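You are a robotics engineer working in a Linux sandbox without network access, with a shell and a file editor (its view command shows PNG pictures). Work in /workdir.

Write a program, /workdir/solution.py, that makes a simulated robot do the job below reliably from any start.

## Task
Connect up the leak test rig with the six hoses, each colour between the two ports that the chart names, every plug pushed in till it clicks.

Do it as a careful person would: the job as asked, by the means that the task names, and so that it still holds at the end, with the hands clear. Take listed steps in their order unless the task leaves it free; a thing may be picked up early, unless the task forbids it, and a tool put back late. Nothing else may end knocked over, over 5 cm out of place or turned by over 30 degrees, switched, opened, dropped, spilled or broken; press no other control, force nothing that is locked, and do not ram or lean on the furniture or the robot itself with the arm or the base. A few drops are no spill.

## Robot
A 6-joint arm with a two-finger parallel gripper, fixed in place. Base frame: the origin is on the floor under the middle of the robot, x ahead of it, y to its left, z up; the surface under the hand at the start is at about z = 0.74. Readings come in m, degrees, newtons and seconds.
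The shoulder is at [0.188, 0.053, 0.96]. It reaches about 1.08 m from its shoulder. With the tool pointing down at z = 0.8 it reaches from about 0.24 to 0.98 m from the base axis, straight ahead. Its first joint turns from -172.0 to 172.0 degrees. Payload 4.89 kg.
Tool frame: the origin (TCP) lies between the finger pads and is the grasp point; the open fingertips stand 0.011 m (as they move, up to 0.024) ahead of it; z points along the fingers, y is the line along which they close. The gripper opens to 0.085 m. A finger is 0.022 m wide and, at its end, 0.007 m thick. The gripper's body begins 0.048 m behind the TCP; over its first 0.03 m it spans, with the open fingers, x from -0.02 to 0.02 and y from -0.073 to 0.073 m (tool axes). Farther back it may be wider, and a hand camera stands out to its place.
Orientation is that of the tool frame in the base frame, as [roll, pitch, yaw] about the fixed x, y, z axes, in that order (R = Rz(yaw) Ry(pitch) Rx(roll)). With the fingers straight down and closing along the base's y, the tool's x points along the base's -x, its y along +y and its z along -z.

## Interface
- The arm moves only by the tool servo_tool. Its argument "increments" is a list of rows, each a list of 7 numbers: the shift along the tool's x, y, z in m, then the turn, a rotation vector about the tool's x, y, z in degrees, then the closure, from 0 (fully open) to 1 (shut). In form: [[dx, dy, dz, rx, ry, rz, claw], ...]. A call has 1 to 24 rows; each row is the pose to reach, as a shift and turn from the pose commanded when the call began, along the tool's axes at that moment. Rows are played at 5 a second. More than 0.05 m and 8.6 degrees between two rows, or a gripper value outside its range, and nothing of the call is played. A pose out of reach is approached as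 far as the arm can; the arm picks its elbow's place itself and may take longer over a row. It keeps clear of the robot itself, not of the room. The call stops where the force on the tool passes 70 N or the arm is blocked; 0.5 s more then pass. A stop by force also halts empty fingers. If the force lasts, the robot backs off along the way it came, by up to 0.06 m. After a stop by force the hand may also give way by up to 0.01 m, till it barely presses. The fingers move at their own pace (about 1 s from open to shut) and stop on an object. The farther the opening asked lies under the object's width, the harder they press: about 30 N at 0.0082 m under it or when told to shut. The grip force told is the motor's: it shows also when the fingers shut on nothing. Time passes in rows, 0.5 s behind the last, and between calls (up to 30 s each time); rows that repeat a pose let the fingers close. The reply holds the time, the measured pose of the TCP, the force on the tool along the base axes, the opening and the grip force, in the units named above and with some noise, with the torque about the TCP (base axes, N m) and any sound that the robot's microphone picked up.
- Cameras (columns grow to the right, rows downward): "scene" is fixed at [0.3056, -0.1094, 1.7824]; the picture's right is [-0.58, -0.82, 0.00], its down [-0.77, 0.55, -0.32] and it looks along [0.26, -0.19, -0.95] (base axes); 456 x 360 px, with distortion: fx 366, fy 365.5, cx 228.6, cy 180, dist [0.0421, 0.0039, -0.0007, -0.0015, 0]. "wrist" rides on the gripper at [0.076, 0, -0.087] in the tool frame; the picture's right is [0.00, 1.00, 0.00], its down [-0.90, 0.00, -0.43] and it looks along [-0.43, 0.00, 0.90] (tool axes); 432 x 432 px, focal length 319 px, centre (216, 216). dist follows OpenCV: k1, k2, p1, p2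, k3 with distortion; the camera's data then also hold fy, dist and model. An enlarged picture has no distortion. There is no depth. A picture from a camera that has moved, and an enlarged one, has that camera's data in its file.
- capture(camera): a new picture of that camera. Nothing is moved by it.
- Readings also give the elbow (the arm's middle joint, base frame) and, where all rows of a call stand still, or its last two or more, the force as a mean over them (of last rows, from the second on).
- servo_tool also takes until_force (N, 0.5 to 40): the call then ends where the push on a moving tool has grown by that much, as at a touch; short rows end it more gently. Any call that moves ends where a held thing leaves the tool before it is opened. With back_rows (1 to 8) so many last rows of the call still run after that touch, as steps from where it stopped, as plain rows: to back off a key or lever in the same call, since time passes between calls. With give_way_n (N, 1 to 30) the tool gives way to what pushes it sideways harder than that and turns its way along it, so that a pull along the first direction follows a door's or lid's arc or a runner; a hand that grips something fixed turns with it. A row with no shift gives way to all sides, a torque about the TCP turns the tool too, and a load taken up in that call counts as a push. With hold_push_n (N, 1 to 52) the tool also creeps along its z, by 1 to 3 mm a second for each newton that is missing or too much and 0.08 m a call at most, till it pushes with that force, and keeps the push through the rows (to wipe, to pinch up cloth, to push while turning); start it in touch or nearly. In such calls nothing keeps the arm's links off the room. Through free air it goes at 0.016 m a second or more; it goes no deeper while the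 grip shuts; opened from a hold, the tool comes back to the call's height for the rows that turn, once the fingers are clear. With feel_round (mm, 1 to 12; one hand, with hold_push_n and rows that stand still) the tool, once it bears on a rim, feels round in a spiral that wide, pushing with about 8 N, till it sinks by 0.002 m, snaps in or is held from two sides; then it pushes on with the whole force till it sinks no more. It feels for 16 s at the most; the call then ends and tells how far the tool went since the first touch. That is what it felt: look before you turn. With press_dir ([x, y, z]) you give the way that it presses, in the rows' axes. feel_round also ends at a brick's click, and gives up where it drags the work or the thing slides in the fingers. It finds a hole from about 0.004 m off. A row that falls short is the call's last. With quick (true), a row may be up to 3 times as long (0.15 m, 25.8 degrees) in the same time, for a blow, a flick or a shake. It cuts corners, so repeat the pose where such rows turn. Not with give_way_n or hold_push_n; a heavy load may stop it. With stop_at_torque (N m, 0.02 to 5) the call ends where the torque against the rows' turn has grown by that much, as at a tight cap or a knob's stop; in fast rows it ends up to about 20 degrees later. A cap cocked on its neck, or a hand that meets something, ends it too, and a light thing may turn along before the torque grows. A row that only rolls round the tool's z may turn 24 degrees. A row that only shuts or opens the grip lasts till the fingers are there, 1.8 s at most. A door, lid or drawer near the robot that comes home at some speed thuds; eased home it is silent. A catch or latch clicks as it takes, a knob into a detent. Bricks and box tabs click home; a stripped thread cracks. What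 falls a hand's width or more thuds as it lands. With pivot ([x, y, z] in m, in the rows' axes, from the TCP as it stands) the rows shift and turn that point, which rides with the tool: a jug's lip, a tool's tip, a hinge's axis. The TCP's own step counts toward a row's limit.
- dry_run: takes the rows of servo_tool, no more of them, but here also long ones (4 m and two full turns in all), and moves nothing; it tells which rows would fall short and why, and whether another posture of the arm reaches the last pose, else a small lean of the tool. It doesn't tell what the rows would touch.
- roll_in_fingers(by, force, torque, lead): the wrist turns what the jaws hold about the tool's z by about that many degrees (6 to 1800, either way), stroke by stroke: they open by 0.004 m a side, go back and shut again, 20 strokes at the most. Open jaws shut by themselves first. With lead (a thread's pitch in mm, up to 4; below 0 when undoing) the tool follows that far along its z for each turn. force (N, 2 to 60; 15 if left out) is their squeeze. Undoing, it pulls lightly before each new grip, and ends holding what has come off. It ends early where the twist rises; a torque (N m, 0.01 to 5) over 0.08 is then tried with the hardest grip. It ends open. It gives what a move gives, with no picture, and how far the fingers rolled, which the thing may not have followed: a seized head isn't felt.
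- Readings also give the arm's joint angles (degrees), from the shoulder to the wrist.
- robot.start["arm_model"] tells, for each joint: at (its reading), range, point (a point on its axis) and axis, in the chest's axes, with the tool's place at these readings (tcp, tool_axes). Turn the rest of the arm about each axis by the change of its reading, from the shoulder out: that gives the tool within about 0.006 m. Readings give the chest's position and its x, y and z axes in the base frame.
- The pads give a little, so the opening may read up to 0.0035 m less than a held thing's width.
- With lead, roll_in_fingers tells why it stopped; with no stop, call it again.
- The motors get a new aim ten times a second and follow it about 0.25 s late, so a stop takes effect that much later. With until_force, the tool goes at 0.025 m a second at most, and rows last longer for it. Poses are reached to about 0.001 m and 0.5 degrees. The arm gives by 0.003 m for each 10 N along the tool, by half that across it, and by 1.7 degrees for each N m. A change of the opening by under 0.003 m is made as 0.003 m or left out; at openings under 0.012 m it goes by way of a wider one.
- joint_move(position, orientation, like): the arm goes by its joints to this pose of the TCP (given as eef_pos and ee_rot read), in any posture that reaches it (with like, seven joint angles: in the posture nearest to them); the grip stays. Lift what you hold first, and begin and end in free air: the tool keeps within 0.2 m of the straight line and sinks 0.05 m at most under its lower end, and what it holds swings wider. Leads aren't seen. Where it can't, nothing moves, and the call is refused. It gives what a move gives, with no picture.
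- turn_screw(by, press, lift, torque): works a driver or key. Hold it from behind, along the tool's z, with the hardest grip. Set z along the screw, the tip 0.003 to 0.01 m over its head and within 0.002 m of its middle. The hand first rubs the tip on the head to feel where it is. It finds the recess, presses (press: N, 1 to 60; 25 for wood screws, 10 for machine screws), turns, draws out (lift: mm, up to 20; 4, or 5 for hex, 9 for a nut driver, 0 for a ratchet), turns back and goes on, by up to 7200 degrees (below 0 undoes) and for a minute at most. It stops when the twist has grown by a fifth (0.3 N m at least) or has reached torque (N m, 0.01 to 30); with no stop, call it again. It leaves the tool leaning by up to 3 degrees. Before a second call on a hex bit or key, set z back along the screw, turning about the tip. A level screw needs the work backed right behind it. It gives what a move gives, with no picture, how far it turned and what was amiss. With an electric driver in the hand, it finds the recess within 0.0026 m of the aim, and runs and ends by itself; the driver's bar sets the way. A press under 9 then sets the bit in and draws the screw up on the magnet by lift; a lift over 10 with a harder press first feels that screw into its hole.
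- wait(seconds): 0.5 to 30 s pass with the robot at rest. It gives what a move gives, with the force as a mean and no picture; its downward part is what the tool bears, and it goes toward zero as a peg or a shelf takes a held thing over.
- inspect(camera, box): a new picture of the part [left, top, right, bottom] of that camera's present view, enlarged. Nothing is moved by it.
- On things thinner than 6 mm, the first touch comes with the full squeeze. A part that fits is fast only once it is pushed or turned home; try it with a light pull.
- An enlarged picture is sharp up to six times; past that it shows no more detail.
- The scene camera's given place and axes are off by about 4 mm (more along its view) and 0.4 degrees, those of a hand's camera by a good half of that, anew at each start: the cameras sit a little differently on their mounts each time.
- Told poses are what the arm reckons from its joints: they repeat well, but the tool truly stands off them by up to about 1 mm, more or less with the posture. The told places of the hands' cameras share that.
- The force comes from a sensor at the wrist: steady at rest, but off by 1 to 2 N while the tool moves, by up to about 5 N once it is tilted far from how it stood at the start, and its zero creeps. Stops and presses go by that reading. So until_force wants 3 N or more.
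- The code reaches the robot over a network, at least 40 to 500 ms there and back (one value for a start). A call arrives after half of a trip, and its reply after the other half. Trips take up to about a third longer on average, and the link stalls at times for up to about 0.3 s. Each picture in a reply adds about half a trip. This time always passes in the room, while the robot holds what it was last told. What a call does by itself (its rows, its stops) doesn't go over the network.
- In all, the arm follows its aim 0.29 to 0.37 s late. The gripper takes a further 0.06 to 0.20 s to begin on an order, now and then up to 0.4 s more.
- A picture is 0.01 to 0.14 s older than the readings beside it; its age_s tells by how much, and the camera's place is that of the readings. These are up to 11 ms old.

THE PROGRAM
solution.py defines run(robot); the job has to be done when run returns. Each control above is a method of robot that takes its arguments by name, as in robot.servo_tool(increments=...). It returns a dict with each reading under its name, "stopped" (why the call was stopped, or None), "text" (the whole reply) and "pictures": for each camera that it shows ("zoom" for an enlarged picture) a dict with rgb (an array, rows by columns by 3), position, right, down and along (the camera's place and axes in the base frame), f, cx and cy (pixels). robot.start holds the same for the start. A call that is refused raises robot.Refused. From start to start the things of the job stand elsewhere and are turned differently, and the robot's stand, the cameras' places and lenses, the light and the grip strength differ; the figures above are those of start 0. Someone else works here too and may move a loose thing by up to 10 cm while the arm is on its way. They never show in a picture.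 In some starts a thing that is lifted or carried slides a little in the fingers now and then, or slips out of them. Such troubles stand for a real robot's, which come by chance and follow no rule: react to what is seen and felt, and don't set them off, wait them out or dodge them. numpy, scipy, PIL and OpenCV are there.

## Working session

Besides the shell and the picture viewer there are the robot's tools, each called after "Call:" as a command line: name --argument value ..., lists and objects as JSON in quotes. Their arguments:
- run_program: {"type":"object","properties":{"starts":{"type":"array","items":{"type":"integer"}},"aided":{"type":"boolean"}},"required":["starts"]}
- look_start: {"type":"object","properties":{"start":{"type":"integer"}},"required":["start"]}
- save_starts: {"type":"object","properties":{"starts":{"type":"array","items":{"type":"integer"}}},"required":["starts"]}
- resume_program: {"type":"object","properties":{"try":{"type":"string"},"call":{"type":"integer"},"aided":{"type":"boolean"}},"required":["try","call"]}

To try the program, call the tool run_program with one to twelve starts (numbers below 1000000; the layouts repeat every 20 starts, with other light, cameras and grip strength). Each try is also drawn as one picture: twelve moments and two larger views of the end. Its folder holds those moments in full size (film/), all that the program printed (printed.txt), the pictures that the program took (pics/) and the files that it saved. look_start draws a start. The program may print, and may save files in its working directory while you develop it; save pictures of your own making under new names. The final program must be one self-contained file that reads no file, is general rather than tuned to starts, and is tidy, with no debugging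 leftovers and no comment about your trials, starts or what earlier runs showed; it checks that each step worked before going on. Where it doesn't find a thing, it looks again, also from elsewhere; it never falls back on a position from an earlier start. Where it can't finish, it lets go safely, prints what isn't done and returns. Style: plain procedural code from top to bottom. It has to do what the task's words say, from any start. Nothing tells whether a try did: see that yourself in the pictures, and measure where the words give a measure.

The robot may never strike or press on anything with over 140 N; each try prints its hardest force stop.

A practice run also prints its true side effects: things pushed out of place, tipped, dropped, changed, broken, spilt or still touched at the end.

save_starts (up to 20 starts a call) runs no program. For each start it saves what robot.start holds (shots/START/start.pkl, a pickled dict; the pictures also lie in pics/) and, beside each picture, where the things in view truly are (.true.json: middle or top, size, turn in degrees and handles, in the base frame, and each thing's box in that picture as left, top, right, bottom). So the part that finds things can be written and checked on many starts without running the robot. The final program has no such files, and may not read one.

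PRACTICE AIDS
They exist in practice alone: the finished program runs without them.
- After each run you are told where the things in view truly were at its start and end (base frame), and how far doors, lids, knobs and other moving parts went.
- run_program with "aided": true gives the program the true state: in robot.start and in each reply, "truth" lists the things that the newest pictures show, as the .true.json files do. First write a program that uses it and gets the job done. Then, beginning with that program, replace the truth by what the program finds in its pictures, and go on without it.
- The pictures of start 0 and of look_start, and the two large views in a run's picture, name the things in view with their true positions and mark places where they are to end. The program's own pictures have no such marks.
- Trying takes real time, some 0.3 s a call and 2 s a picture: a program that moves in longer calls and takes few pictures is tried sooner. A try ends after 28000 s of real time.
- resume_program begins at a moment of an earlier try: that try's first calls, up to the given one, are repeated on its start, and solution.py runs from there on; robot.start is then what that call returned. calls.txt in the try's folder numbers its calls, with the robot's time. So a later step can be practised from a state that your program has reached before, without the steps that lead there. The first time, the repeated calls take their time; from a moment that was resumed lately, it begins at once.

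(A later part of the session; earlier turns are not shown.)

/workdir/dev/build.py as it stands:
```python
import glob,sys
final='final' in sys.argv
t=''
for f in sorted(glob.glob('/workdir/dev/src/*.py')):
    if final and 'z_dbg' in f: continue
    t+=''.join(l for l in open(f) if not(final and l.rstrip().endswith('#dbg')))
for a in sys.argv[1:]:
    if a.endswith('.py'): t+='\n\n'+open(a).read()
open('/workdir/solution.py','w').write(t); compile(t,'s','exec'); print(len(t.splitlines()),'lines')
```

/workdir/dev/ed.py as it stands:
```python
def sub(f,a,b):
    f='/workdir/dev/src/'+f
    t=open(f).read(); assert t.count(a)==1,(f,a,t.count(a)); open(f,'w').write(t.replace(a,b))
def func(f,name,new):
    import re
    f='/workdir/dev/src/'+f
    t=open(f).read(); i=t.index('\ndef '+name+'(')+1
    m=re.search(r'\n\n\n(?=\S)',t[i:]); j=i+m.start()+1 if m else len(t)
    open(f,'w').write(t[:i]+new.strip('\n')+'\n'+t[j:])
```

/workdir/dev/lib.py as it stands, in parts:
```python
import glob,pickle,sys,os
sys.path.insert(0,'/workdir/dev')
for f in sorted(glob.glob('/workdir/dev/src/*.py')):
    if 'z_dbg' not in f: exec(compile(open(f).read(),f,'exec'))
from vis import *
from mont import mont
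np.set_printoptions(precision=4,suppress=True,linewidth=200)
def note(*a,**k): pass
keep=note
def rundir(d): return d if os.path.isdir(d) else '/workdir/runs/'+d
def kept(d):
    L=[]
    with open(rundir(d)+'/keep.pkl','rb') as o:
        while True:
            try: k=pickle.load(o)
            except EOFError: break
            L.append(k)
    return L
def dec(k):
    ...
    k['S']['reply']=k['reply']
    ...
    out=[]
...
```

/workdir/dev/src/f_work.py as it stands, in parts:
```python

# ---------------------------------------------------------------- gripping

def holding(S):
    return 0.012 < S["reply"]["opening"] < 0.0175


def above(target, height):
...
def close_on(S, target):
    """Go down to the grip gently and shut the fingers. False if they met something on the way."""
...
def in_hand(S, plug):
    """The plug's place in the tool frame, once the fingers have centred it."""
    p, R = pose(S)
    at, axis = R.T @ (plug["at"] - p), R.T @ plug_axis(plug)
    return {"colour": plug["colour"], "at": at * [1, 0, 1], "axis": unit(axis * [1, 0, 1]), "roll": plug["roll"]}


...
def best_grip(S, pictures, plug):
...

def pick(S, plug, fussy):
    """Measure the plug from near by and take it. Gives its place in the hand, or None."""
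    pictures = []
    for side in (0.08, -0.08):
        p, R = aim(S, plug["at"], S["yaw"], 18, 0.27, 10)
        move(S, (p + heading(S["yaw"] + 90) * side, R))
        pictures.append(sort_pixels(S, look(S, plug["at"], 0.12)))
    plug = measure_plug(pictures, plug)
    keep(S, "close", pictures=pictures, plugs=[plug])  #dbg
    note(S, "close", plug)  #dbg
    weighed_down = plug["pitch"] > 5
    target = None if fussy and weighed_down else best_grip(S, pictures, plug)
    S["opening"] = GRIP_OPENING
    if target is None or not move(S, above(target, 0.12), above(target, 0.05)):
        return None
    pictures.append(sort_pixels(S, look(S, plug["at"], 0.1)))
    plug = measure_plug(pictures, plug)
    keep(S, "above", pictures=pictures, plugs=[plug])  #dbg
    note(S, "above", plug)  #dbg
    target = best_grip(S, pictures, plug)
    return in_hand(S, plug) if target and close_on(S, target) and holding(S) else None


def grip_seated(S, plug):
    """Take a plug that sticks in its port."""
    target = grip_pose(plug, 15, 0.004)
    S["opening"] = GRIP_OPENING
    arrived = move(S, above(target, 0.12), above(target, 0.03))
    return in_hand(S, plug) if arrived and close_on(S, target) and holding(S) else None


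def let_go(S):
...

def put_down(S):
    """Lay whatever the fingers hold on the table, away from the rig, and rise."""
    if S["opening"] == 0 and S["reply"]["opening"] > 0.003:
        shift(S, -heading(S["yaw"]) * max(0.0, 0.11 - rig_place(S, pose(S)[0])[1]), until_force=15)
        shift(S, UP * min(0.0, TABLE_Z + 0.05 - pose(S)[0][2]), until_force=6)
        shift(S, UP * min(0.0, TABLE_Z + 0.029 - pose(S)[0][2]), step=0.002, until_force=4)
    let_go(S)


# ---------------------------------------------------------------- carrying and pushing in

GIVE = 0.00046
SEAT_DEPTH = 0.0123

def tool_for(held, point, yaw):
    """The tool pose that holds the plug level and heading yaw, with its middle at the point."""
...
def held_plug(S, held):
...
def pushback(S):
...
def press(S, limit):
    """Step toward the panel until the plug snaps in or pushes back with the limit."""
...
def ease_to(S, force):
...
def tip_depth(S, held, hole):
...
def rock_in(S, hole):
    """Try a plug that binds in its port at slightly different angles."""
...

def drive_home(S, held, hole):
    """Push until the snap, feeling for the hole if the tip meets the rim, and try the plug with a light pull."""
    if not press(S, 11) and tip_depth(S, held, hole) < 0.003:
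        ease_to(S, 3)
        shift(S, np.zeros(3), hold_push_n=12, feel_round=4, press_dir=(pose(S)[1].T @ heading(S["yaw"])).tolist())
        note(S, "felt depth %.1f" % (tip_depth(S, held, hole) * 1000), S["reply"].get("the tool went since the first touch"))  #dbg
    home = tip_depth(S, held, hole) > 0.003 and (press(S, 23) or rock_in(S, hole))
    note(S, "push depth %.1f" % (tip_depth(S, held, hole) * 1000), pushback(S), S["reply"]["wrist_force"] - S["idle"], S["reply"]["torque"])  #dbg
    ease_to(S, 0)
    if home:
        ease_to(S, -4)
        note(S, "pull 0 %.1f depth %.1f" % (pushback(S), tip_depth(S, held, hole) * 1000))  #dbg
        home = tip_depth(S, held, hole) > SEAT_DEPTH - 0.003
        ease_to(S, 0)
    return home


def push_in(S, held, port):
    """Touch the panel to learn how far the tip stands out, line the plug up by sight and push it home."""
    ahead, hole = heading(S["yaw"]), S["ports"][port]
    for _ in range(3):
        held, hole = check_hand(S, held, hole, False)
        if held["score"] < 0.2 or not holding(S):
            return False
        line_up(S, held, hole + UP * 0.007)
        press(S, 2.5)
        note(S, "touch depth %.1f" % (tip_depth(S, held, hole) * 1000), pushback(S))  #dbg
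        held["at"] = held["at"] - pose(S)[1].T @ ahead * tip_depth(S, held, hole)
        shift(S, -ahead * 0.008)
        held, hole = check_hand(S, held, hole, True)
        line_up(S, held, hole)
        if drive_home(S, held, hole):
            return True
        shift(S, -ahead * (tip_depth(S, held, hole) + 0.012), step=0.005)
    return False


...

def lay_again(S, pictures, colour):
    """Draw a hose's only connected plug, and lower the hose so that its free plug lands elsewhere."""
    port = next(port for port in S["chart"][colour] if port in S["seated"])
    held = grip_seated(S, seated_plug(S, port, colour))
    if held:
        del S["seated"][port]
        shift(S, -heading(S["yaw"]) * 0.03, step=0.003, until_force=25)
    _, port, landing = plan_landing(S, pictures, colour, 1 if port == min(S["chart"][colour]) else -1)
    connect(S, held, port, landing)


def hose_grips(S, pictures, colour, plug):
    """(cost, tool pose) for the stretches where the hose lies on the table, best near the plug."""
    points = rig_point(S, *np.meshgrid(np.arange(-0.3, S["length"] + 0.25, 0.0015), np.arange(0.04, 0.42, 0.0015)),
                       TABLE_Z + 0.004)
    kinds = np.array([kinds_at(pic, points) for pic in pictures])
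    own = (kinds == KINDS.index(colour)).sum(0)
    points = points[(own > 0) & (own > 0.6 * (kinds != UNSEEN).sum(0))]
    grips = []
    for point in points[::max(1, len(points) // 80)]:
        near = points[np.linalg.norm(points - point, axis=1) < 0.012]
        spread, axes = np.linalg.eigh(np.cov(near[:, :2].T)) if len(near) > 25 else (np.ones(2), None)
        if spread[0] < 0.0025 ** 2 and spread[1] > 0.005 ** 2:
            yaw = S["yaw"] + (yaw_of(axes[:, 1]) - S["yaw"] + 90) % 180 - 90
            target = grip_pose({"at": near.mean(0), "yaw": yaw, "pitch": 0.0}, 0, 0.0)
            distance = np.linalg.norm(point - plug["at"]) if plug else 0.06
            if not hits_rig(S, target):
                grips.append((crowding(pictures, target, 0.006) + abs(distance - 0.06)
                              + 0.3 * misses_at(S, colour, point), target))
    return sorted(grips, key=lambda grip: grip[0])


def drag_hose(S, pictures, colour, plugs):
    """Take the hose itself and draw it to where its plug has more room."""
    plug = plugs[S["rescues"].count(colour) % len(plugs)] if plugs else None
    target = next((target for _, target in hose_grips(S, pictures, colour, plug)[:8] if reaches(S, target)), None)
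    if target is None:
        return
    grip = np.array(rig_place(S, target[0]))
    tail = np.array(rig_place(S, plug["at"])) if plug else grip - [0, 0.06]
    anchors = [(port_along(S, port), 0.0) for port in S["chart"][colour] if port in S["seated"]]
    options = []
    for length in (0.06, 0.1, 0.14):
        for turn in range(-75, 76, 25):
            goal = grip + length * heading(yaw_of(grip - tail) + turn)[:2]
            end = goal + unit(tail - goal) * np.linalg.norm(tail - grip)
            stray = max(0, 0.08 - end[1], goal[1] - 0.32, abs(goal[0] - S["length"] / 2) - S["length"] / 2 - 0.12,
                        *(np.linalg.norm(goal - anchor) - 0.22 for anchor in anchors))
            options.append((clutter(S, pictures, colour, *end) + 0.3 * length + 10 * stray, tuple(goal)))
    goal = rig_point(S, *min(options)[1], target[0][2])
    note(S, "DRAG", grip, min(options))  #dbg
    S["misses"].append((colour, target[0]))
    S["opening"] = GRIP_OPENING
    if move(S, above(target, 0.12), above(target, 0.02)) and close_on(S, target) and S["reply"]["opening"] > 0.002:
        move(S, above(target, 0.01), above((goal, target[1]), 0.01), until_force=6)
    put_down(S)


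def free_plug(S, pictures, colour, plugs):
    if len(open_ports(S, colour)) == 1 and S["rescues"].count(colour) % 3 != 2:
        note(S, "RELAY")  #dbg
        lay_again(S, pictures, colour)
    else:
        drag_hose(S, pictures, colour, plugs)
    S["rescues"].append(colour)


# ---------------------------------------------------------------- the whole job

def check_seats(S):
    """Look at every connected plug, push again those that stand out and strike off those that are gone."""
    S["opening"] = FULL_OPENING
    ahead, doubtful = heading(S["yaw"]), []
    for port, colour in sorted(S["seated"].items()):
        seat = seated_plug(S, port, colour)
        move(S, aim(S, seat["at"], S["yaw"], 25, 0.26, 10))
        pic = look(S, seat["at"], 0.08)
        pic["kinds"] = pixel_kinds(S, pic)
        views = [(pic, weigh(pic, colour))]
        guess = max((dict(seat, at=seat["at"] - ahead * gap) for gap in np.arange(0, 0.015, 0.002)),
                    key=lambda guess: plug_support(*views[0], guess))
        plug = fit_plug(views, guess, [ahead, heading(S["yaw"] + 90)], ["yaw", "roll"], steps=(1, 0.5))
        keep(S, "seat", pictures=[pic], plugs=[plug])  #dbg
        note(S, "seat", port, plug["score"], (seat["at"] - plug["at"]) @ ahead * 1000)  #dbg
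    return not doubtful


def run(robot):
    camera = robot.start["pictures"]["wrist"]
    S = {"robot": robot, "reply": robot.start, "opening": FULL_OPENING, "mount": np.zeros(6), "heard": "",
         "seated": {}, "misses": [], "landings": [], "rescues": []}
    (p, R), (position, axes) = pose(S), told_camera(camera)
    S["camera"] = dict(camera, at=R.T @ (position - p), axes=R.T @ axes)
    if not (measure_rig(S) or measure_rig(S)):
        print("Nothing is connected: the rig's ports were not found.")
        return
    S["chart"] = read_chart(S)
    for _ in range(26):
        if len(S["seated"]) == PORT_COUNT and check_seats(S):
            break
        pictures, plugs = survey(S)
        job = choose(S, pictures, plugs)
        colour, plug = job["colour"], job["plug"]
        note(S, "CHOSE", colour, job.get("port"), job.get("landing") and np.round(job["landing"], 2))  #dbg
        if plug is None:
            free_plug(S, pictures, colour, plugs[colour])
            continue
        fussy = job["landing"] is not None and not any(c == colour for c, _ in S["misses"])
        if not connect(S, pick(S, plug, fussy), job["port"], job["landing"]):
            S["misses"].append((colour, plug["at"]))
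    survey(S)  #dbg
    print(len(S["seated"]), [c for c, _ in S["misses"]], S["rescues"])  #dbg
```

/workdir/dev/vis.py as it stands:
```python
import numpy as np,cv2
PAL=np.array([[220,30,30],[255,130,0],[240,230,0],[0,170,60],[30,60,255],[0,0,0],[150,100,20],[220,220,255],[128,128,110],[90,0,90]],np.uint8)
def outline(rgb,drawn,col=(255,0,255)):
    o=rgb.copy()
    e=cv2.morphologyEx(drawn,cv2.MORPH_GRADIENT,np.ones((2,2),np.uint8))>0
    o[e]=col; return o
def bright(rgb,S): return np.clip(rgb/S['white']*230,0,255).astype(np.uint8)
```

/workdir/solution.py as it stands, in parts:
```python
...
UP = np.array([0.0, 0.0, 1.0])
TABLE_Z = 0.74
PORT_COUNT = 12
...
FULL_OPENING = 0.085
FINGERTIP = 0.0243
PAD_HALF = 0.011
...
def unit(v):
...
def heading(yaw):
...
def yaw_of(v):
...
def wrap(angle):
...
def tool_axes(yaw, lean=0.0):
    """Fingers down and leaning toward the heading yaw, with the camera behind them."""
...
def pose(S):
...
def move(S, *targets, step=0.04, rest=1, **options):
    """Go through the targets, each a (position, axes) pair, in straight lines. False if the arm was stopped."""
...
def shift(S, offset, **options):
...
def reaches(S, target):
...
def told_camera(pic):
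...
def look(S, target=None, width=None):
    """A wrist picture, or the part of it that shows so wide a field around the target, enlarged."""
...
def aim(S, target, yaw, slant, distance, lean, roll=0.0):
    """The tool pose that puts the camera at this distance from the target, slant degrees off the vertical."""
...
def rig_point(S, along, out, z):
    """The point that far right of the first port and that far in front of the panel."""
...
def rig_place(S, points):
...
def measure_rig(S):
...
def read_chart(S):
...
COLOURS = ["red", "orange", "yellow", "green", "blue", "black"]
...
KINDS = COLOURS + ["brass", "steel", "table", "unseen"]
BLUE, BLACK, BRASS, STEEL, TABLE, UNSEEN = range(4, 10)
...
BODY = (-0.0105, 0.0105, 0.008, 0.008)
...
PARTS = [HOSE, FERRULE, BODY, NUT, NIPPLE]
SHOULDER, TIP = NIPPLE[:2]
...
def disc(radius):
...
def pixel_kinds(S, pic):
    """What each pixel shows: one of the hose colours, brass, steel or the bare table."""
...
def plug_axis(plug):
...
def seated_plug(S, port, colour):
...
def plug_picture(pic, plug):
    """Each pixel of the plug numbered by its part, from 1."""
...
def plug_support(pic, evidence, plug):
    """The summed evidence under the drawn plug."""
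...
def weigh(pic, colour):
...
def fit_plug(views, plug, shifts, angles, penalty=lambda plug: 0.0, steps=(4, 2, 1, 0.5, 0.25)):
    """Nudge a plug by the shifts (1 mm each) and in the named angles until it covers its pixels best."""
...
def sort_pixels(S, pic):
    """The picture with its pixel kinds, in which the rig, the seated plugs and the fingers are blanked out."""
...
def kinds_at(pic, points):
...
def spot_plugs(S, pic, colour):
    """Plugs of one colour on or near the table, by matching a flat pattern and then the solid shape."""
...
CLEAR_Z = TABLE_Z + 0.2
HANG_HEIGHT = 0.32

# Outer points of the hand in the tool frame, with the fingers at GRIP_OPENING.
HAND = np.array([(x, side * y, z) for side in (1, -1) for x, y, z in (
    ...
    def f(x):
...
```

View /workdir/pics/a.png

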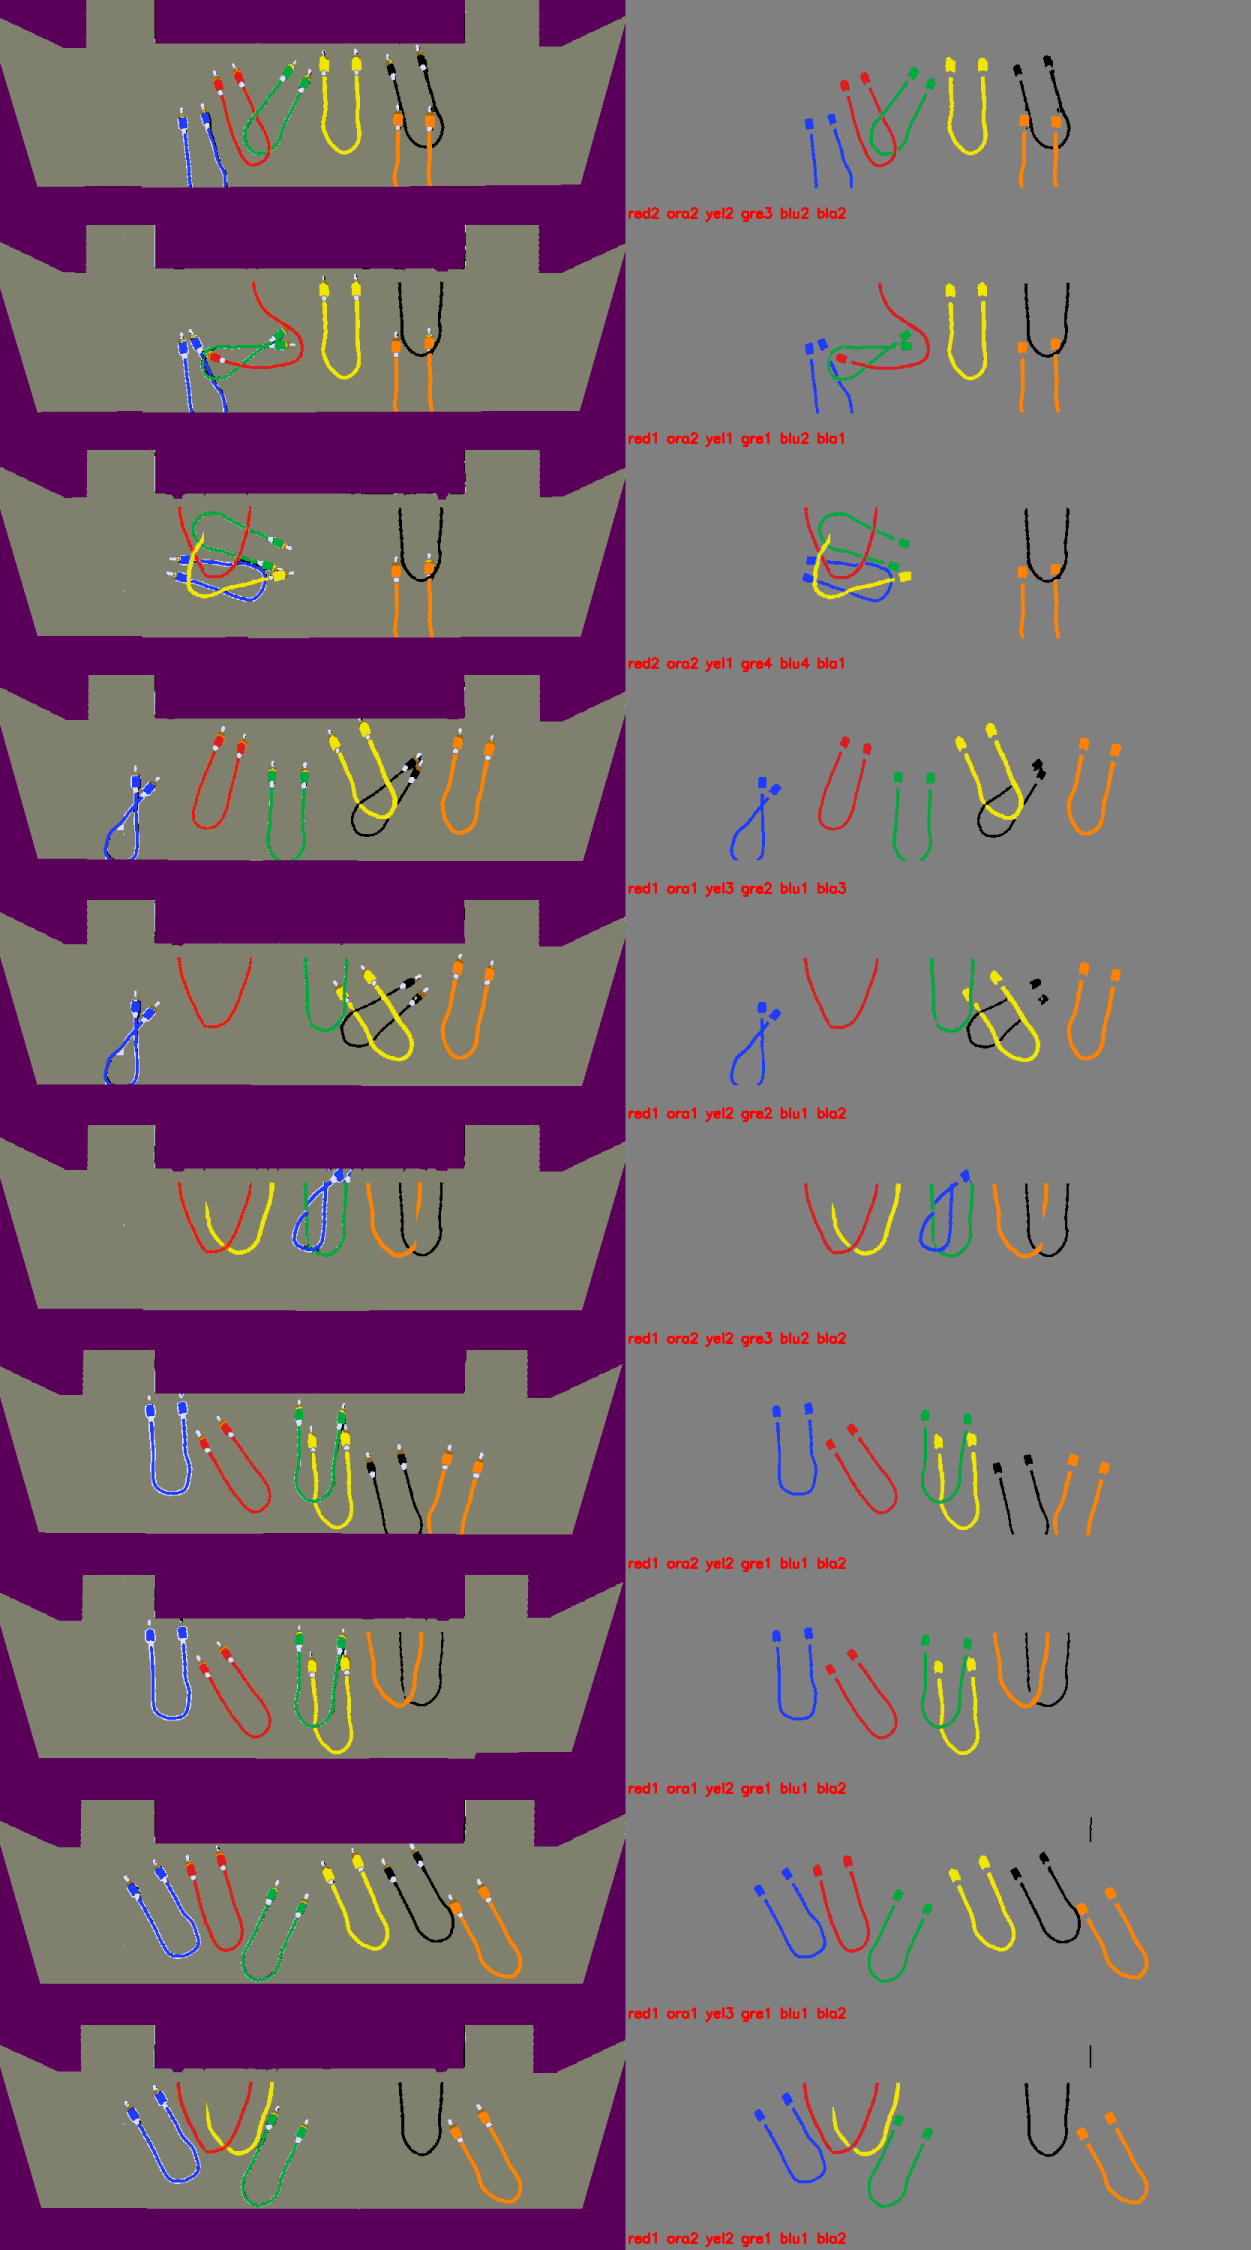

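```bash
cd /workdir/dev; cp -r src src_015; cat > src/e_plan.py <<'EOF'


# ---------------------------------------------------------------- surveying the table

CELL = 0.0015
ALONG, OUT = np.meshgrid(np.arange(-0.36, 0.9, CELL), np.arange(-0.06, 0.5, CELL))


def open_ports(S, colour):
    return [port for port in S["chart"][colour] if port not in S["seated"]]


def port_along(S, port):
    return rig_place(S, S["ports"][port])[0]


def overview(S, ends, out):
    """Four pictures from above, along a line that overshoots the rig's ends."""
    places = np.linspace(-ends, S["length"] + ends, 4) + 0.02 * (len(S["jobs"]) % 3 - 1)
    S["opening"] = FULL_OPENING
    pictures = []
    for along in places[::-1] if rig_place(S, pose(S)[0])[0] > S["length"] / 2 else places:
        move(S, aim(S, rig_point(S, along, out, TABLE_Z), S["yaw"], 15, 0.41, 0))
        pictures.append(sort_pixels(S, look(S)))
    return pictures


def loose_plugs(S, pictures, colour):
    found = []
    spotted = [plug for pic in pictures for plug in spot_plugs(S, pic, colour) if plug["score"] > 0.15]
    for plug in sorted(spotted, key=lambda plug: -plug["score"]):
        if all(np.linalg.norm(plug["at"] - other["at"]) > 0.014 for other in found):
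            found.append(plug)
    return found[:len(open_ports(S, colour))]


def survey(S, colour):
    """Look down on the table, and farther afield if need be. Gives the pictures and the loose plugs by colour."""
    pictures = []
    for ends, out in ((0.09, 0.12), (0.1, 0.31), (0.2, 0.05)):
        pictures += overview(S, ends, out)
        found = any(plug["score"] > 0.3 for plug in loose_plugs(S, pictures, colour))
        if found and (len(open_ports(S, colour)) == 1 or len(pictures) > 4):
            break
    plugs = {colour: loose_plugs(S, pictures, colour) for colour in S["chart"] if open_ports(S, colour)}
    keep(S, "survey", pictures=pictures, plugs=sum(plugs.values(), []))  #dbg
    note(S, "survey", *["%s %.2f(%.3f,%.3f,%d)" % (q["colour"], q["score"], *rig_place(S, q["at"]), wrap(q["yaw"] - S["yaw"])) for q in sum(plugs.values(), [])])  #dbg
    return pictures, plugs


def table_map(S, pictures):
    """What lies on the table, cell by cell, each cell taken from the nearest camera that sees it."""
    points = rig_point(S, ALONG, OUT, TABLE_Z + 0.004)
    kinds = np.array([kinds_at(pic, points) for pic in pictures])
    distances = np.array([np.linalg.norm(points - pic["at"], axis=-1) for pic in pictures]) + (kinds == UNSEEN)
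    return np.take_along_axis(kinds, distances.argmin(0)[None], 0)[0]


def hose_pieces(S, table, colour, plugs):
    """The map's cells numbered by the pieces in which the hose shows; it is in one piece if nothing lies on it."""
    own = ((table == KINDS.index(colour)) & (OUT > 0.012)).astype(np.uint8)
    for along, out in (rig_place(S, plug["at"]) for plug in plugs):
        own[np.hypot(ALONG - along, OUT - out) < 0.024] = 0
    own = cv2.dilate(cv2.morphologyEx(own, cv2.MORPH_OPEN, np.ones((2, 2), np.uint8)), disc(1))
    _, pieces, stats, _ = cv2.connectedComponentsWithStats(own)
    return pieces * (stats[:, cv2.CC_STAT_AREA] > 70)[pieces]


def clutter(table, colour, along, out):
    """The share of the table around that place which things other than this hose take up."""
    weights = np.exp(-((ALONG - along) ** 2 + (OUT - out) ** 2) / 0.0012)
    return np.average(~np.isin(table, (TABLE, UNSEEN, KINDS.index(colour))), weights=weights + 1e-12)


# ---------------------------------------------------------------- judging grips

GRIP_OPENING = 0.023
EASY_REACH = 0.85

# Outer points of the hand in the tool frame, with the fingers at GRIP_OPENING.
HAND = np.array([(x, side * y, z) for side in (1, -1) for x, y, z in (
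    (0.011, 0.019, 0.024), (-0.011, 0.019, 0.024), (0.011, 0.025, 0.018), (-0.011, 0.025, 0.018),
    (0.014, 0.05, -0.02), (-0.014, 0.05, -0.02), (0.02, 0.07, -0.06), (-0.02, 0.07, -0.06),
    (-0.054, 0.018, -0.082), (-0.054, 0.018, -0.125), (0.1, 0.04, -0.082), (0.1, 0.04, -0.125),
    (0.083, 0.0, -0.08), (-0.035, 0.035, -0.2), (0.035, 0.035, -0.2))])


def beyond_ends(S, along):
    return np.abs(along - S["length"] / 2) - S["length"] / 2


def overreach(point):
    return max(0.0, np.linalg.norm(point[:2]) - EASY_REACH)


def hits_rig(S, target):
    points = target[0] + HAND @ target[1].T
    along, out = rig_place(S, points)
    top = TABLE_Z + np.select([out < -0.13, out < -0.009, out < 0.003, out < 0.008], [0.45, 0.146, 0.09, 0.009], -1)
    if np.any((points[:, 2] < top) & (beyond_ends(S, along) < 0.04)):
        return True
    low = (points[:, 2] < S["ports"][0, 2] + 0.012) & (out < 0.04)
    return any(np.any(low & (np.abs(along - port_along(S, port)) < 0.012)) for port in S["seated"])


def grip_pose(plug, lean, back):
    """The tool pose that takes the plug that far behind its middle, with the fingertips just under its axis."""
    point = plug["at"] - plug_axis(plug) * back
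    slant = np.radians(lean + plug["pitch"])
    under = point[2] - max(TABLE_Z + 0.001, point[2] - 0.0065)
    R = tool_axes(plug["yaw"], lean + plug["pitch"])
    return point - R[:, 2] * (FINGERTIP + (PAD_HALF * abs(np.sin(slant)) - under) / np.cos(slant)), R


def crowding(pictures, target, inner=0.0105):
    """How much of the fingers' way down is not seen to be free, from 0 to 1."""
    x, y, z = np.meshgrid(np.linspace(-PAD_HALF, PAD_HALF, 9), np.arange(inner, 0.026, 0.0012),
                          FINGERTIP - np.array([0.001, 0.004, 0.008, 0.014, 0.022, 0.032]), indexing="ij")
    swept = (y < 0.0195) | (z < FINGERTIP - 0.007)
    worst = 0.0
    for side in (1, -1):
        points = target[0] + np.stack([x, side * y, z], -1) @ target[1].T
        kinds = np.array([kinds_at(pic, points) for pic in pictures])
        blocked = swept & ~np.any(kinds == TABLE, 0) & ~np.all(kinds == UNSEEN, 0)
        worst = max(worst, blocked.any(2).mean())
    return worst


def plug_grips(S, pictures, plug):
    """(cost, tool pose) for each way to take the plug so that it can be pushed in, the best first."""
    grips = []
    for lean in (15, 12, 20, 26):
        for back in (0.003, 0.0, 0.007):
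            target = grip_pose(plug, lean, back)
            if not hits_rig(S, target) and -20 < lean + plug["pitch"] < 32:
                cost = crowding(pictures, target) + 0.003 * abs(lean - 15) + 10 * abs(back - 0.003)
                grips.append((cost, target))
    return sorted(grips, key=lambda grip: grip[0])


def misses_at(misses, colour, point):
    return sum(c == colour and np.linalg.norm((q - point)[:2]) < 0.02 for c, q in misses)


def plug_risk(S, pictures, plug):
    """From 0 for a plug that lies free and is seen well, up to several for one that can hardly be taken."""
    grips = plug_grips(S, pictures, plug)
    return (3 * (grips[0][0] if grips else 1.0) + 2 * misses_at(S["misses"], plug["colour"], plug["at"])
            + 1.5 * max(0.0, 0.75 - plug["score"]) + overreach(plug["at"]))


# ---------------------------------------------------------------- choosing what to do next

# A hose springs into a U. Hung from one plug and lowered, it lays its other plug this far to the side.
SPAN = 0.095

# Ways to lower a hanging hose, measured from its first port toward the side that it curves to:
# where the held plug comes down (aside, out), where the free plug ends up (aside, out), and a cost.
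LANDINGS = [((0.02, 0.18), (0.14, 0.1), 0.0), ((0.0, 0.1), (0.112, 0.06), 0.15),
            ((0.1, 0.2), (0.157, 0.164), 0.1), ((-0.1, 0.2), (0.085, 0.04), 0.4)]


def first_port(S, colour, side):
    return min(S["chart"][colour]) if side > 0 else max(S["chart"][colour])


def work_order(S):
    """The unfinished hoses from one end of the rig on, so that free plugs land beyond the finished hoses.

    One that is begun comes first, and one that has long resisted comes last.
    """
    return sorted((colour for colour in S["chart"] if open_ports(S, colour)), key=lambda colour: (
        sum(job["aim"] == colour for job in S["jobs"]) // 16, len(open_ports(S, colour)),
        S["side"] * first_port(S, colour, S["side"])))


def work_zone(S, colour):
    """The map's cells that the hose sweeps over while it is connected."""
    aside = S["side"] * (ALONG - port_along(S, first_port(S, colour, S["side"])))
    width = np.ptp([port_along(S, port) for port in S["chart"][colour]])
    return (aside > -0.02) & (aside < max(0.19, width + 0.025)) & (OUT < 0.37)


def curve_side(S, plug, plugs):
    """1 if the hose curves to the right of this plug, -1 if to the left."""
    behind = [other["at"] - 0.12 * plug_axis(other) for other in plugs if other is not plug]
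    if not behind:
        return S["side"]
    return 1 if (behind[0] - plug["at"]) @ heading(plug["yaw"] - 90) > 0 else -1


def plan_landing(S, table, colour, side):
    """The first port of a hose that curves to this side, and where to lower it so that its other plug lies free."""
    port = first_port(S, colour, side)
    along, options = port_along(S, port), []
    for (aside, out), (end_aside, end_out), cost in LANDINGS:
        landing = (along + side * aside, out)
        cost += 4 * clutter(table, colour, along + side * end_aside, end_out)
        cost += 1.5 * clutter(table, colour, along + side * (aside + SPAN), out + 0.015)
        options.append((cost + 0.2 * S["landings"].count((colour, landing)), landing))
    return port, min(options)[1]


def plan_parking(S, table, plug, side):
    """Where to lay a hose down: on empty table, in easy reach, and out of the way of the hoses that come before it."""
    colour, order = plug["colour"], work_order(S)
    taken = ~np.isin(table, (TABLE, UNSEEN, KINDS.index(colour))) + 0.1 * (table == UNSEEN)
    zones = [work_zone(S, other) for other in order[:order.index(colour)]]
    options = []
    for middle in np.arange(-0.22, S["length"] + 0.221, 0.02):
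        for out in (0.02, 0.11, 0.15, 0.19, 0.23, 0.27):
            along = middle - side * SPAN / 2
            if out < 0.11 and beyond_ends(S, along) < 0.12:
                continue
            box = np.ix_(np.abs(OUT[:, 0] - out - 0.075) < 0.125, np.abs(ALONG[0] - middle) < SPAN / 2 + 0.035)
            overlaps = [min(1.0, 6 * zone[box].mean()) for zone in zones] + [0.0]
            cost = 30 * taken[box].mean() + 3 * overlaps[0] + max(overlaps) + out
            cost += 10 * max(overreach(rig_point(S, middle + end * SPAN / 2, out, TABLE_Z)) for end in (1, -1))
            options.append((cost + 0.2 * abs(along - rig_place(S, plug["at"])[0]), (along, out)))
    note(S, "parking", min(options))  #dbg
    return min(options)[1]


def choose(S, pictures, table, plugs):
    """The next job: to connect a plug, to park a hose that is in the way, or to free a plug that can't be taken."""
    aim_colour = work_order(S)[0]
    pieces = {colour: hose_pieces(S, table, colour, plugs[colour]) for colour in plugs}
    loose = [colour for colour in plugs if len(open_ports(S, colour)) == 2]
    blockers = [colour for colour in loose if aim_colour in loose and colour != aim_colour
                and np.count_nonzero(pieces[colour][work_zone(S, aim_colour)]) > 30]
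    near = cv2.dilate(np.any([pieces[colour] for colour in (aim_colour, *blockers)], 0).astype(np.uint8), disc(28))
    done = [(job["kind"], job["colour"]) for job in S["jobs"] if job["aim"] == aim_colour and job["changed"]]
    jobs = []
    for colour in plugs:
        urgency = 2.0 * len(blockers) if colour == aim_colour else 0.0
        if colour == aim_colour or colour in blockers:
            jobs.append((1.8 + urgency + 0.6 * done.count(("free", colour)), "free", colour, None))
        buried = 0.25 * min(3, len(np.unique(pieces[colour])) - 2) if colour in loose else 0.0
        for plug in plugs[colour]:
            risk = plug_risk(S, pictures, plug) + buried
            if colour == aim_colour:
                awkward = colour in loose and curve_side(S, plug, plugs[colour]) != S["side"]
                jobs.append((risk + urgency + 1.6 * awkward, "connect", colour, plug))
            if colour in loose and np.any(pieces[colour][near > 0]):
                jobs.append((risk + 1.2 * (colour not in blockers) + done.count(("park", colour)), "park", colour, plug))
    note(S, "jobs", aim_colour, blockers, *["%s:%s %.2f" % (j[1], j[2], j[0]) for j in sorted(jobs, key=lambda job: job[0])[:6]])  #dbg
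    _, kind, colour, plug = min(jobs, key=lambda job: job[0])
    return {"aim": aim_colour, "kind": kind, "colour": colour, "plug": plug}
EOF
python3 - <<'EOF'
from ed import *
F='f_work.py'
sub(F,'''gripping

''','''gripping

CLEAR_Z = TABLE_Z + 0.2


''')
sub(F,'''    return {"colour": plug["colour"], "at": at * [1, 0, 1], "axis": unit(axis * [1, 0, 1]), "roll": plug["roll"]}''',
'''    return {"colour": plug["colour"], "at": at * [1, 0, 1], "axis": unit(axis * [1, 0, 1]), "roll": plug["roll"],
            "hooked": plug["pitch"] > 3}''')
sub(F,'def pick(S, plug, fussy):','def pick(S, plug):')
sub(F,'''    weighed_down = plug["pitch"] > 5
    target = None if fussy and weighed_down else best_grip(S, pictures, plug)
''','''    target = best_grip(S, pictures, plug)
''')
func(F,'put_down','''
def put_down(S):
    """Lay whatever the fingers hold on the table, away from the rig, and rise."""
    if S["opening"] == 0 and S["reply"]["opening"] > 0.003:
        along, out = rig_place(S, pose(S)[0])
        if out < 0.11 and beyond_ends(S, along) < 0.11:
            shift(S, -heading(S["yaw"]) * (0.11 - out), until_force=15)
        shift(S, UP * min(0.0, TABLE_Z + 0.05 - pose(S)[0][2]), until_force=6)
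        shift(S, UP * min(0.0, TABLE_Z + 0.029 - pose(S)[0][2]), step=0.002, until_force=4)
    let_go(S)
''')
sub(F,'GIVE = 0.00046\n','HANG_HEIGHT = 0.32\nGIVE = 0.00046\n')
func(F,'carry','''
def hold_at(S, held, along, out, height):
    return tool_for(held, rig_point(S, along, out, TABLE_Z + height), S["yaw"])


def lift(S):
    return move(S, above(pose(S), 0.0), above(pose(S), 0.04), until_force=7) and holding(S)


def unhook(S, held, side):
    """Tip a hanging hose to the side that it curves to, so that a plug which rides on its other leg drops off."""
    p, R = level = hold_at(S, held, S["length"] / 2, 0.2, HANG_HEIGHT)
    tipped = p, Rotation.from_rotvec(heading(S["yaw"]) * side * 65, degrees=True).as_matrix() @ R
    note(S, "UNHOOK")  #dbg
    return move(S, level, step=0.02) and (not reaches(S, tipped) or move(S, tipped, rest=4) and move(S, level, rest=4))


def hang(S, held, side, landing):
    """Lift the whole hose clear by the held plug, and lower it at the landing until its other plug lies there."""
    along, out = rig_place(S, held_plug(S, held)["at"])
    return (lift(S) and move(S, hold_at(S, held, along, max(out, 0.14), HANG_HEIGHT), until_force=7)
            and (not held["hooked"] or unhook(S, held, side))
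            and move(S, hold_at(S, held, *landing, HANG_HEIGHT), step=0.02, rest=3)
            and move(S, hold_at(S, held, *landing, 0.1), step=0.015))


def carry(S, table, held, side):
    """Bring the held plug before its port, laying the hose out first if its other plug is loose. Gives the port."""
    colour = held["colour"]
    if len(open_ports(S, colour)) == 2:
        port, landing = plan_landing(S, table, colour, side)
        S["landings"].append((colour, landing))
        note(S, "LAND", port, np.round(landing, 2))  #dbg
        arrived = hang(S, held, side, landing) and move(S, hold_at(S, held, port_along(S, port), 0.07, 0.09), step=0.015)
    else:
        port = open_ports(S, colour)[0]
        arrived = lift(S) and move(S, hold_at(S, held, port_along(S, port), 0.07, 0.1), until_force=7)
    return port if arrived and holding(S) else None
''')
sub(F,'''    p, R = pose(S)
    held = dict(held, at=R.T @ (plug["at"] - p), axis=R.T @ plug_axis(plug), roll=plug["roll"], score=plug["score"])
''','''    body = pic["kinds"][plug_picture(pic, plug) == PARTS.index(BODY) + 1]
    seen = plug["score"] > 0.2 and COLOURS[np.bincount(body, minlength=len(KINDS))[:BRASS].argmax()] == held["colour"]
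    p, R = pose(S)
    held = dict(held, at=R.T @ (plug["at"] - p), axis=R.T @ plug_axis(plug), roll=plug["roll"], seen=seen)
''')
sub(F,'''if held["score"] < 0.2 or not holding(S):''','''if not (held["seen"] and holding(S)):''')
func(F,'drive_home','''
def holds_fast(S, held, hole):
    """Try the plug with a light pull."""
    for _ in range(6):
        if pushback(S) < -2.5:
            break
        shift(S, -heading(S["yaw"]) * 0.0008, rest=2)
    note(S, "pull 0 %.1f depth %.1f" % (pushback(S), tip_depth(S, held, hole) * 1000))  #dbg
    fast = tip_depth(S, held, hole) > SEAT_DEPTH - 0.003 and "pop" not in S["heard"]
    ease_to(S, 0)
    return fast


def drive_home(S, held, hole):
    """Push until the snap, feeling for the hole if the tip meets the rim."""
    if not press(S, 11) and tip_depth(S, held, hole) < 0.003:
        ease_to(S, 3)
        shift(S, np.zeros(3), hold_push_n=12, feel_round=4, press_dir=(pose(S)[1].T @ heading(S["yaw"])).tolist())
        note(S, "felt depth %.1f" % (tip_depth(S, held, hole) * 1000), S["reply"].get("the tool went since the first touch"))  #dbg
    snapped = tip_depth(S, held, hole) > 0.003 and (press(S, 23) or rock_in(S, hole))
    note(S, "push depth %.1f" % (tip_depth(S, held, hole) * 1000), pushback(S), S["reply"]["wrist_force"] - S["idle"], S["reply"]["torque"])  #dbg
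    ease_to(S, 2)
    return snapped and holds_fast(S, held, hole)
''')
func(F,'connect','''
def connect(S, table, held, side):
    port = carry(S, table, held, side)
    if port is not None and push_in(S, held, port):
        S["seated"][port] = held["colour"]
        let_go(S)
    else:
        note(S, "FAILED")  #dbg
        put_down(S)


def park(S, table, plug, held, side):
    landing = plan_parking(S, table, plug, side)
    note(S, "PARK", np.round(landing, 2))  #dbg
    hang(S, held, side, landing)
    put_down(S)
''')
func(F,'lay_again','''
def draw_out(S, port, plug):
    """Take a plug out of its port. Gives its place in the hand, or None."""
    target = grip_pose(plug, 15, 0.004)
    S["opening"] = GRIP_OPENING
    if not (move(S, above(target, 0.12), above(target, 0.03)) and close_on(S, target) and holding(S)):
        let_go(S)
        return None
    held = in_hand(S, plug)
    if not shift(S, -heading(S["yaw"]) * 0.03, step=0.003, until_force=25):
        let_go(S)
        return None
    del S["seated"][port]
    return held


def lay_again(S, table, colour):
    """Draw a hose's only connected plug, and lay the hose out anew so that its other plug lands elsewhere."""
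    port = next(port for port in S["chart"][colour] if port in S["seated"])
    held = draw_out(S, port, seated_plug(S, port, colour))
    if held:
        connect(S, table, dict(held, hooked=True), 1 if port == first_port(S, colour, 1) else -1)
''')
func(F,'grip_seated','')
func(F,'hose_grips','''
def hose_grips(S, pictures, colour, plug):
    """(cost, tool pose) for the stretches where the hose lies on the table, best near the plug."""
    points = rig_point(S, ALONG, OUT, TABLE_Z + 0.004)
    kinds = np.array([kinds_at(pic, points) for pic in pictures])
    own = (kinds == KINDS.index(colour)).sum(0)
    points = points[(own > 0.6 * (kinds != UNSEEN).sum(0)) & (OUT > 0.04)]
    grips = []
    for point in points[::max(1, len(points) // 80)]:
        near = points[np.linalg.norm(points - point, axis=1) < 0.012]
        spread, axes = np.linalg.eigh(np.cov(near[:, :2].T)) if len(near) > 25 else (np.ones(2), None)
        if spread[0] < 0.0025 ** 2 and spread[1] > 0.005 ** 2:
            yaw = S["yaw"] + (yaw_of(axes[:, 1]) - S["yaw"] + 90) % 180 - 90
            target = grip_pose({"at": near.mean(0), "yaw": yaw, "pitch": 0.0}, 0, 0.0)
            distance = np.linalg.norm(point - plug["at"]) if plug else 0.06
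            if not hits_rig(S, target):
                grips.append((crowding(pictures, target, 0.006) + abs(distance - 0.06) + 2 * overreach(point)
                              + 0.3 * misses_at(S["drags"], colour, point), target))
    return sorted(grips, key=lambda grip: grip[0])
''')
func(F,'drag_hose','''
def drag_hose(S, pictures, table, colour, plug):
    """Take the hose itself and draw it to where its plug has more room."""
    target = next((target for _, target in hose_grips(S, pictures, colour, plug)[:12] if reaches(S, target)), None)
    if target is None:
        return
    grip = np.array(rig_place(S, target[0]))
    tail = np.array(rig_place(S, plug["at"])) if plug else grip - [0, 0.06]
    anchors = [(port_along(S, port), 0.0) for port in S["chart"][colour] if port in S["seated"]]
    options = []
    for length in (0.06, 0.1, 0.14):
        for turn in range(-100, 101, 25):
            goal = grip + length * heading(yaw_of(grip - tail) + turn)[:2]
            end = goal + unit(tail - goal) * np.linalg.norm(tail - grip)
            stray = max(0.08 - min(end[1], goal[1]), goal[1] - 0.32, beyond_ends(S, goal[0]) - 0.15,
                        0.2 * overreach(rig_point(S, *end, TABLE_Z)),
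                        *(np.linalg.norm(goal - anchor) - 0.22 for anchor in anchors))
            cost = clutter(table, colour, *end) + 0.3 * length + 0.0005 * abs(turn) + 10 * stray
            options.append((cost, tuple(goal)))
    goal = rig_point(S, *min(options)[1], target[0][2])
    note(S, "DRAG", grip, np.round(min(options)[1], 3))  #dbg
    S["drags"].append((colour, target[0]))
    S["opening"] = GRIP_OPENING
    if move(S, above(target, 0.12), above(target, 0.02)) and close_on(S, target) and S["reply"]["opening"] > 0.002:
        move(S, above(target, 0.01), above((goal, target[1]), 0.01), until_force=6)
    put_down(S)
''')
func(F,'free_plug','''
def free_plug(S, pictures, table, colour, plugs):
    """Drag the hose, and every other time lay it out anew if one end is connected."""
    tries = sum(job["kind"] == "free" and job["colour"] == colour for job in S["jobs"])
    if len(open_ports(S, colour)) == 1 and tries % 2:
        note(S, "RELAY")  #dbg
        lay_again(S, table, colour)
    else:
        drag_hose(S, pictures, table, colour, plugs[tries % len(plugs)] if plugs else None)
''')
func(F,'check_seats','''
def do_job(S):
    """Survey the table and do the one job that helps most."""
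    pictures, plugs = survey(S, work_order(S)[0])
    table = table_map(S, pictures)
    job = choose(S, pictures, table, plugs)
    colour, plug = job["colour"], job["plug"]
    note(S, "CHOSE", job["kind"], colour)  #dbg
    held = pick(S, plug) if plug else None
    if job["kind"] == "free":
        free_plug(S, pictures, table, colour, plugs[colour])
    elif not held:
        note(S, "MISSED")  #dbg
        S["misses"].append((colour, plug["at"]))
        put_down(S)
    elif job["kind"] == "park":
        park(S, table, plug, held, curve_side(S, plug, plugs[colour]))
    else:
        connect(S, table, held, curve_side(S, plug, plugs[colour]))
    S["jobs"].append(dict(job, changed=bool(held) or not plug))
    if S["jobs"][-1]["changed"]:
        S["misses"] = []


def see_seat(S, port, colour):
    """The plug as it is seen in its port, from a second side if need be. None if it isn't there."""
    seat, ahead = seated_plug(S, port, colour), heading(S["yaw"])
    S["opening"] = FULL_OPENING
    for turn, slant in ((0, 25), (35, 35), (-35, 35)):
        move(S, aim(S, seat["at"], S["yaw"] + turn, slant, 0.26, slant - 15))
        pic = look(S, seat["at"], 0.08)
        pic["kinds"] = pixel_kinds(S, pic)
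        view = (pic, weigh(pic, colour))
        guess = max((dict(seat, at=seat["at"] - ahead * gap) for gap in np.arange(0, 0.015, 0.002)),
                    key=lambda guess: plug_support(*view, guess))
        plug = fit_plug([view], guess, [ahead, heading(S["yaw"] + 90)], ["yaw", "roll"], steps=(1, 0.5))
        keep(S, "seat", pictures=[pic], plugs=[plug])  #dbg
        note(S, "seat", port, plug["score"], (seat["at"] - plug["at"]) @ ahead * 1000)  #dbg
        if plug["score"] > 0.4:
            return plug
    return None


def check_seats(S):
    """Look at every connected plug, push in anew those that stand out and strike off those that are gone."""
    sound = True
    for port, colour in sorted(S["seated"].items()):
        plug = see_seat(S, port, colour)
        if plug is None:
            del S["seated"][port]
            sound = False
        elif rig_place(S, plug["at"])[1] > SHOULDER + 0.004:
            note(S, "RESEAT", port)  #dbg
            held = draw_out(S, port, plug)
            if held and push_in(S, held, port):
                S["seated"][port] = colour
                let_go(S)
            elif held:
                put_down(S)
            sound = False
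    return sound


def connect_all(S):
    """Gives what is left undone, in words, or None."""
    if not (measure_rig(S) or measure_rig(S)):
        return "no hose is connected, as the rig's ports were not found"
    S["chart"] = read_chart(S)
    if not S["chart"]:
        return "no hose is connected, as the chart could not be read"
    S["side"] = 1 if rig_place(S, np.zeros(3))[0] < S["length"] / 2 else -1
    for _ in range(4):
        while work_order(S) and len(S["jobs"]) < MOST_JOBS:
            do_job(S)
        if check_seats(S):
            return f"hoses not fully connected: {', '.join(work_order(S))}" if work_order(S) else None
    return f"not every plug is seen to be fully home; hoses with a loose end: {', '.join(work_order(S)) or 'none'}"
''')
func(F,'run','''
def run(robot):
    camera = robot.start["pictures"]["wrist"]
    S = {"robot": robot, "reply": robot.start, "opening": FULL_OPENING, "mount": np.zeros(6), "heard": "",
         "seated": {}, "jobs": [], "misses": [], "drags": [], "landings": []}
    (p, R), (position, axes) = pose(S), told_camera(camera)
    S["camera"] = dict(camera, at=R.T @ (position - p), axes=R.T @ axes)
    try:
        undone = connect_all(S)
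    except robot.Refused as refusal:
        undone = f"a move was refused ({refusal}) with {len(S['seated'])} of {PORT_COUNT} plugs connected"
        put_down(S)
    print(f"Not done: {undone}." if undone else "All six hoses are connected as the chart says.")
    keep(S, "survey", pictures=overview(S, 0.09, 0.12), plugs=[])  #dbg
    print(len(S["jobs"]), "".join(j["kind"][0] if j["changed"] else "-" for j in S["jobs"]))  #dbg
''')
sub(F,'''the whole job

''','''the whole job

MOST_JOBS = 70


''')
t=open('src/'+F).read().replace('\n\n\n\n\n','\n\n\n').replace('\n\n\n\n','\n\n\n'); open('src/'+F,'w').write(t)
EOF
python3 build.py; python3 -m pyflakes ../solution.py 2>&1 | head
cat > t10.py <<'EOF'
from lib import *
import lib,time
lib.note=lambda S,*a: print(*a)
for d in ('015_start8','015_start15','015_start14','015_start0'):
  for side in (1,-1):
    k=dec([k for k in kept(d) if k['tag']=='survey'][0]); S=k['S']; S.update(jobs=[],side=side,misses=[],landings=[])
    t=time.time()
    plugs={c:[q for q in k['plugs'] if q['colour']==c] for c in S['chart']}
    table=table_map(S,k['pictures']); job=choose(S,k['pictures'],table,plugs)
    sd=curve_side(S,job['plug'],plugs[job['colour']])
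    print(d,side,job['kind'],job['colour'],sd,plan_parking(S,table,job['plug'],sd) if job['kind']=='park' else plan_landing(S,table,job['colour'],sd),round(time.time()-t,1))
EOF
python3 t10.py
```

```text
1285 lines
python3.13: No module named pyflakes
jobs red ['blue', 'green', 'black'] park:green 0.33 park:blue 0.44 park:blue 0.45 park:green 0.51 park:black 0.56 park:black 0.57
parking (np.float64(0.2458727509190575), (np.float64(0.6674999999999996), 0.02))
015_start8 1 park green -1 (np.float64(0.6674999999999996), 0.02) 1.0
jobs black ['yellow', 'orange'] park:yellow 0.10 park:yellow 0.13 park:orange 0.76 park:orange 1.39 park:blue 1.64 park:blue 1.65
parking (np.float64(0.36932297749669757), (np.float64(0.7074999999999996), 0.02))
015_start8 -1 park yellow -1 (np.float64(0.7074999999999996), 0.02) 0.7
jobs red ['green'] park:green 0.33 park:green 0.39 park:red 1.37 park:red 1.46 free:green 1.80 connect:red 2.26
parking (np.float64(0.3370735733418204), (np.float64(-0.15250000000000002), 0.02))
015_start15 1 park green -1 (np.float64(-0.15250000000000002), 0.02) 0.9
jobs black ['yellow', 'orange'] park:orange 0.03 park:yellow 0.09 park:yellow 0.19 park:orange 0.21 free:yellow 1.80 free:orange 1.80
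parking (np.float64(0.41749753498359066), (np.float64(-0.2475), 0.02))
015_start15 -1 park orange 1 (np.float64(-0.2475), 0.02) 0.9
jobs red ['blue'] park:blue 0.28 park:blue 0.41 park:red 1.44 park:red 1.57 free:blue 1.80 connect:red 2.24
parking (np.float64(0.43062204430228407), (np.float64(-0.18750000000000006), 0.11))
015_start14 1 park blue 1 (np.float64(-0.18750000000000006), 0.11) 0.9
jobs black ['yellow', 'orange'] park:orange 0.31 park:orange 0.32 park:yellow 0.62 park:green 1.54 park:black 1.61 park:black 1.62
parking (np.float64(0.5492846451412077), (np.float64(-0.18750000000000006), 0.11))
015_start14 -1 park orange 1 (np.float64(-0.18750000000000006), 0.11) 0.8
jobs red ['blue', 'green'] park:green 0.06 park:green 0.06 park:blue 0.34 park:blue 0.35 park:red 1.34 park:red 1.45
parking (np.float64(0.35096103010241964), (np.float64(-0.1325), 0.02))
015_start0 1 park green -1 (np.float64(-0.1325), 0.02) 0.9
jobs black ['yellow'] park:yellow 0.04 park:yellow 0.07 park:black 1.32 park:black 1.37 park:orange 1.65 free:yellow 1.80
parking (np.float64(0.3740291954343704), (np.float64(-0.1325), 0.02))
015_start0 -1 park yellow -1 (np.float64(-0.1325), 0.02) 1.0
```

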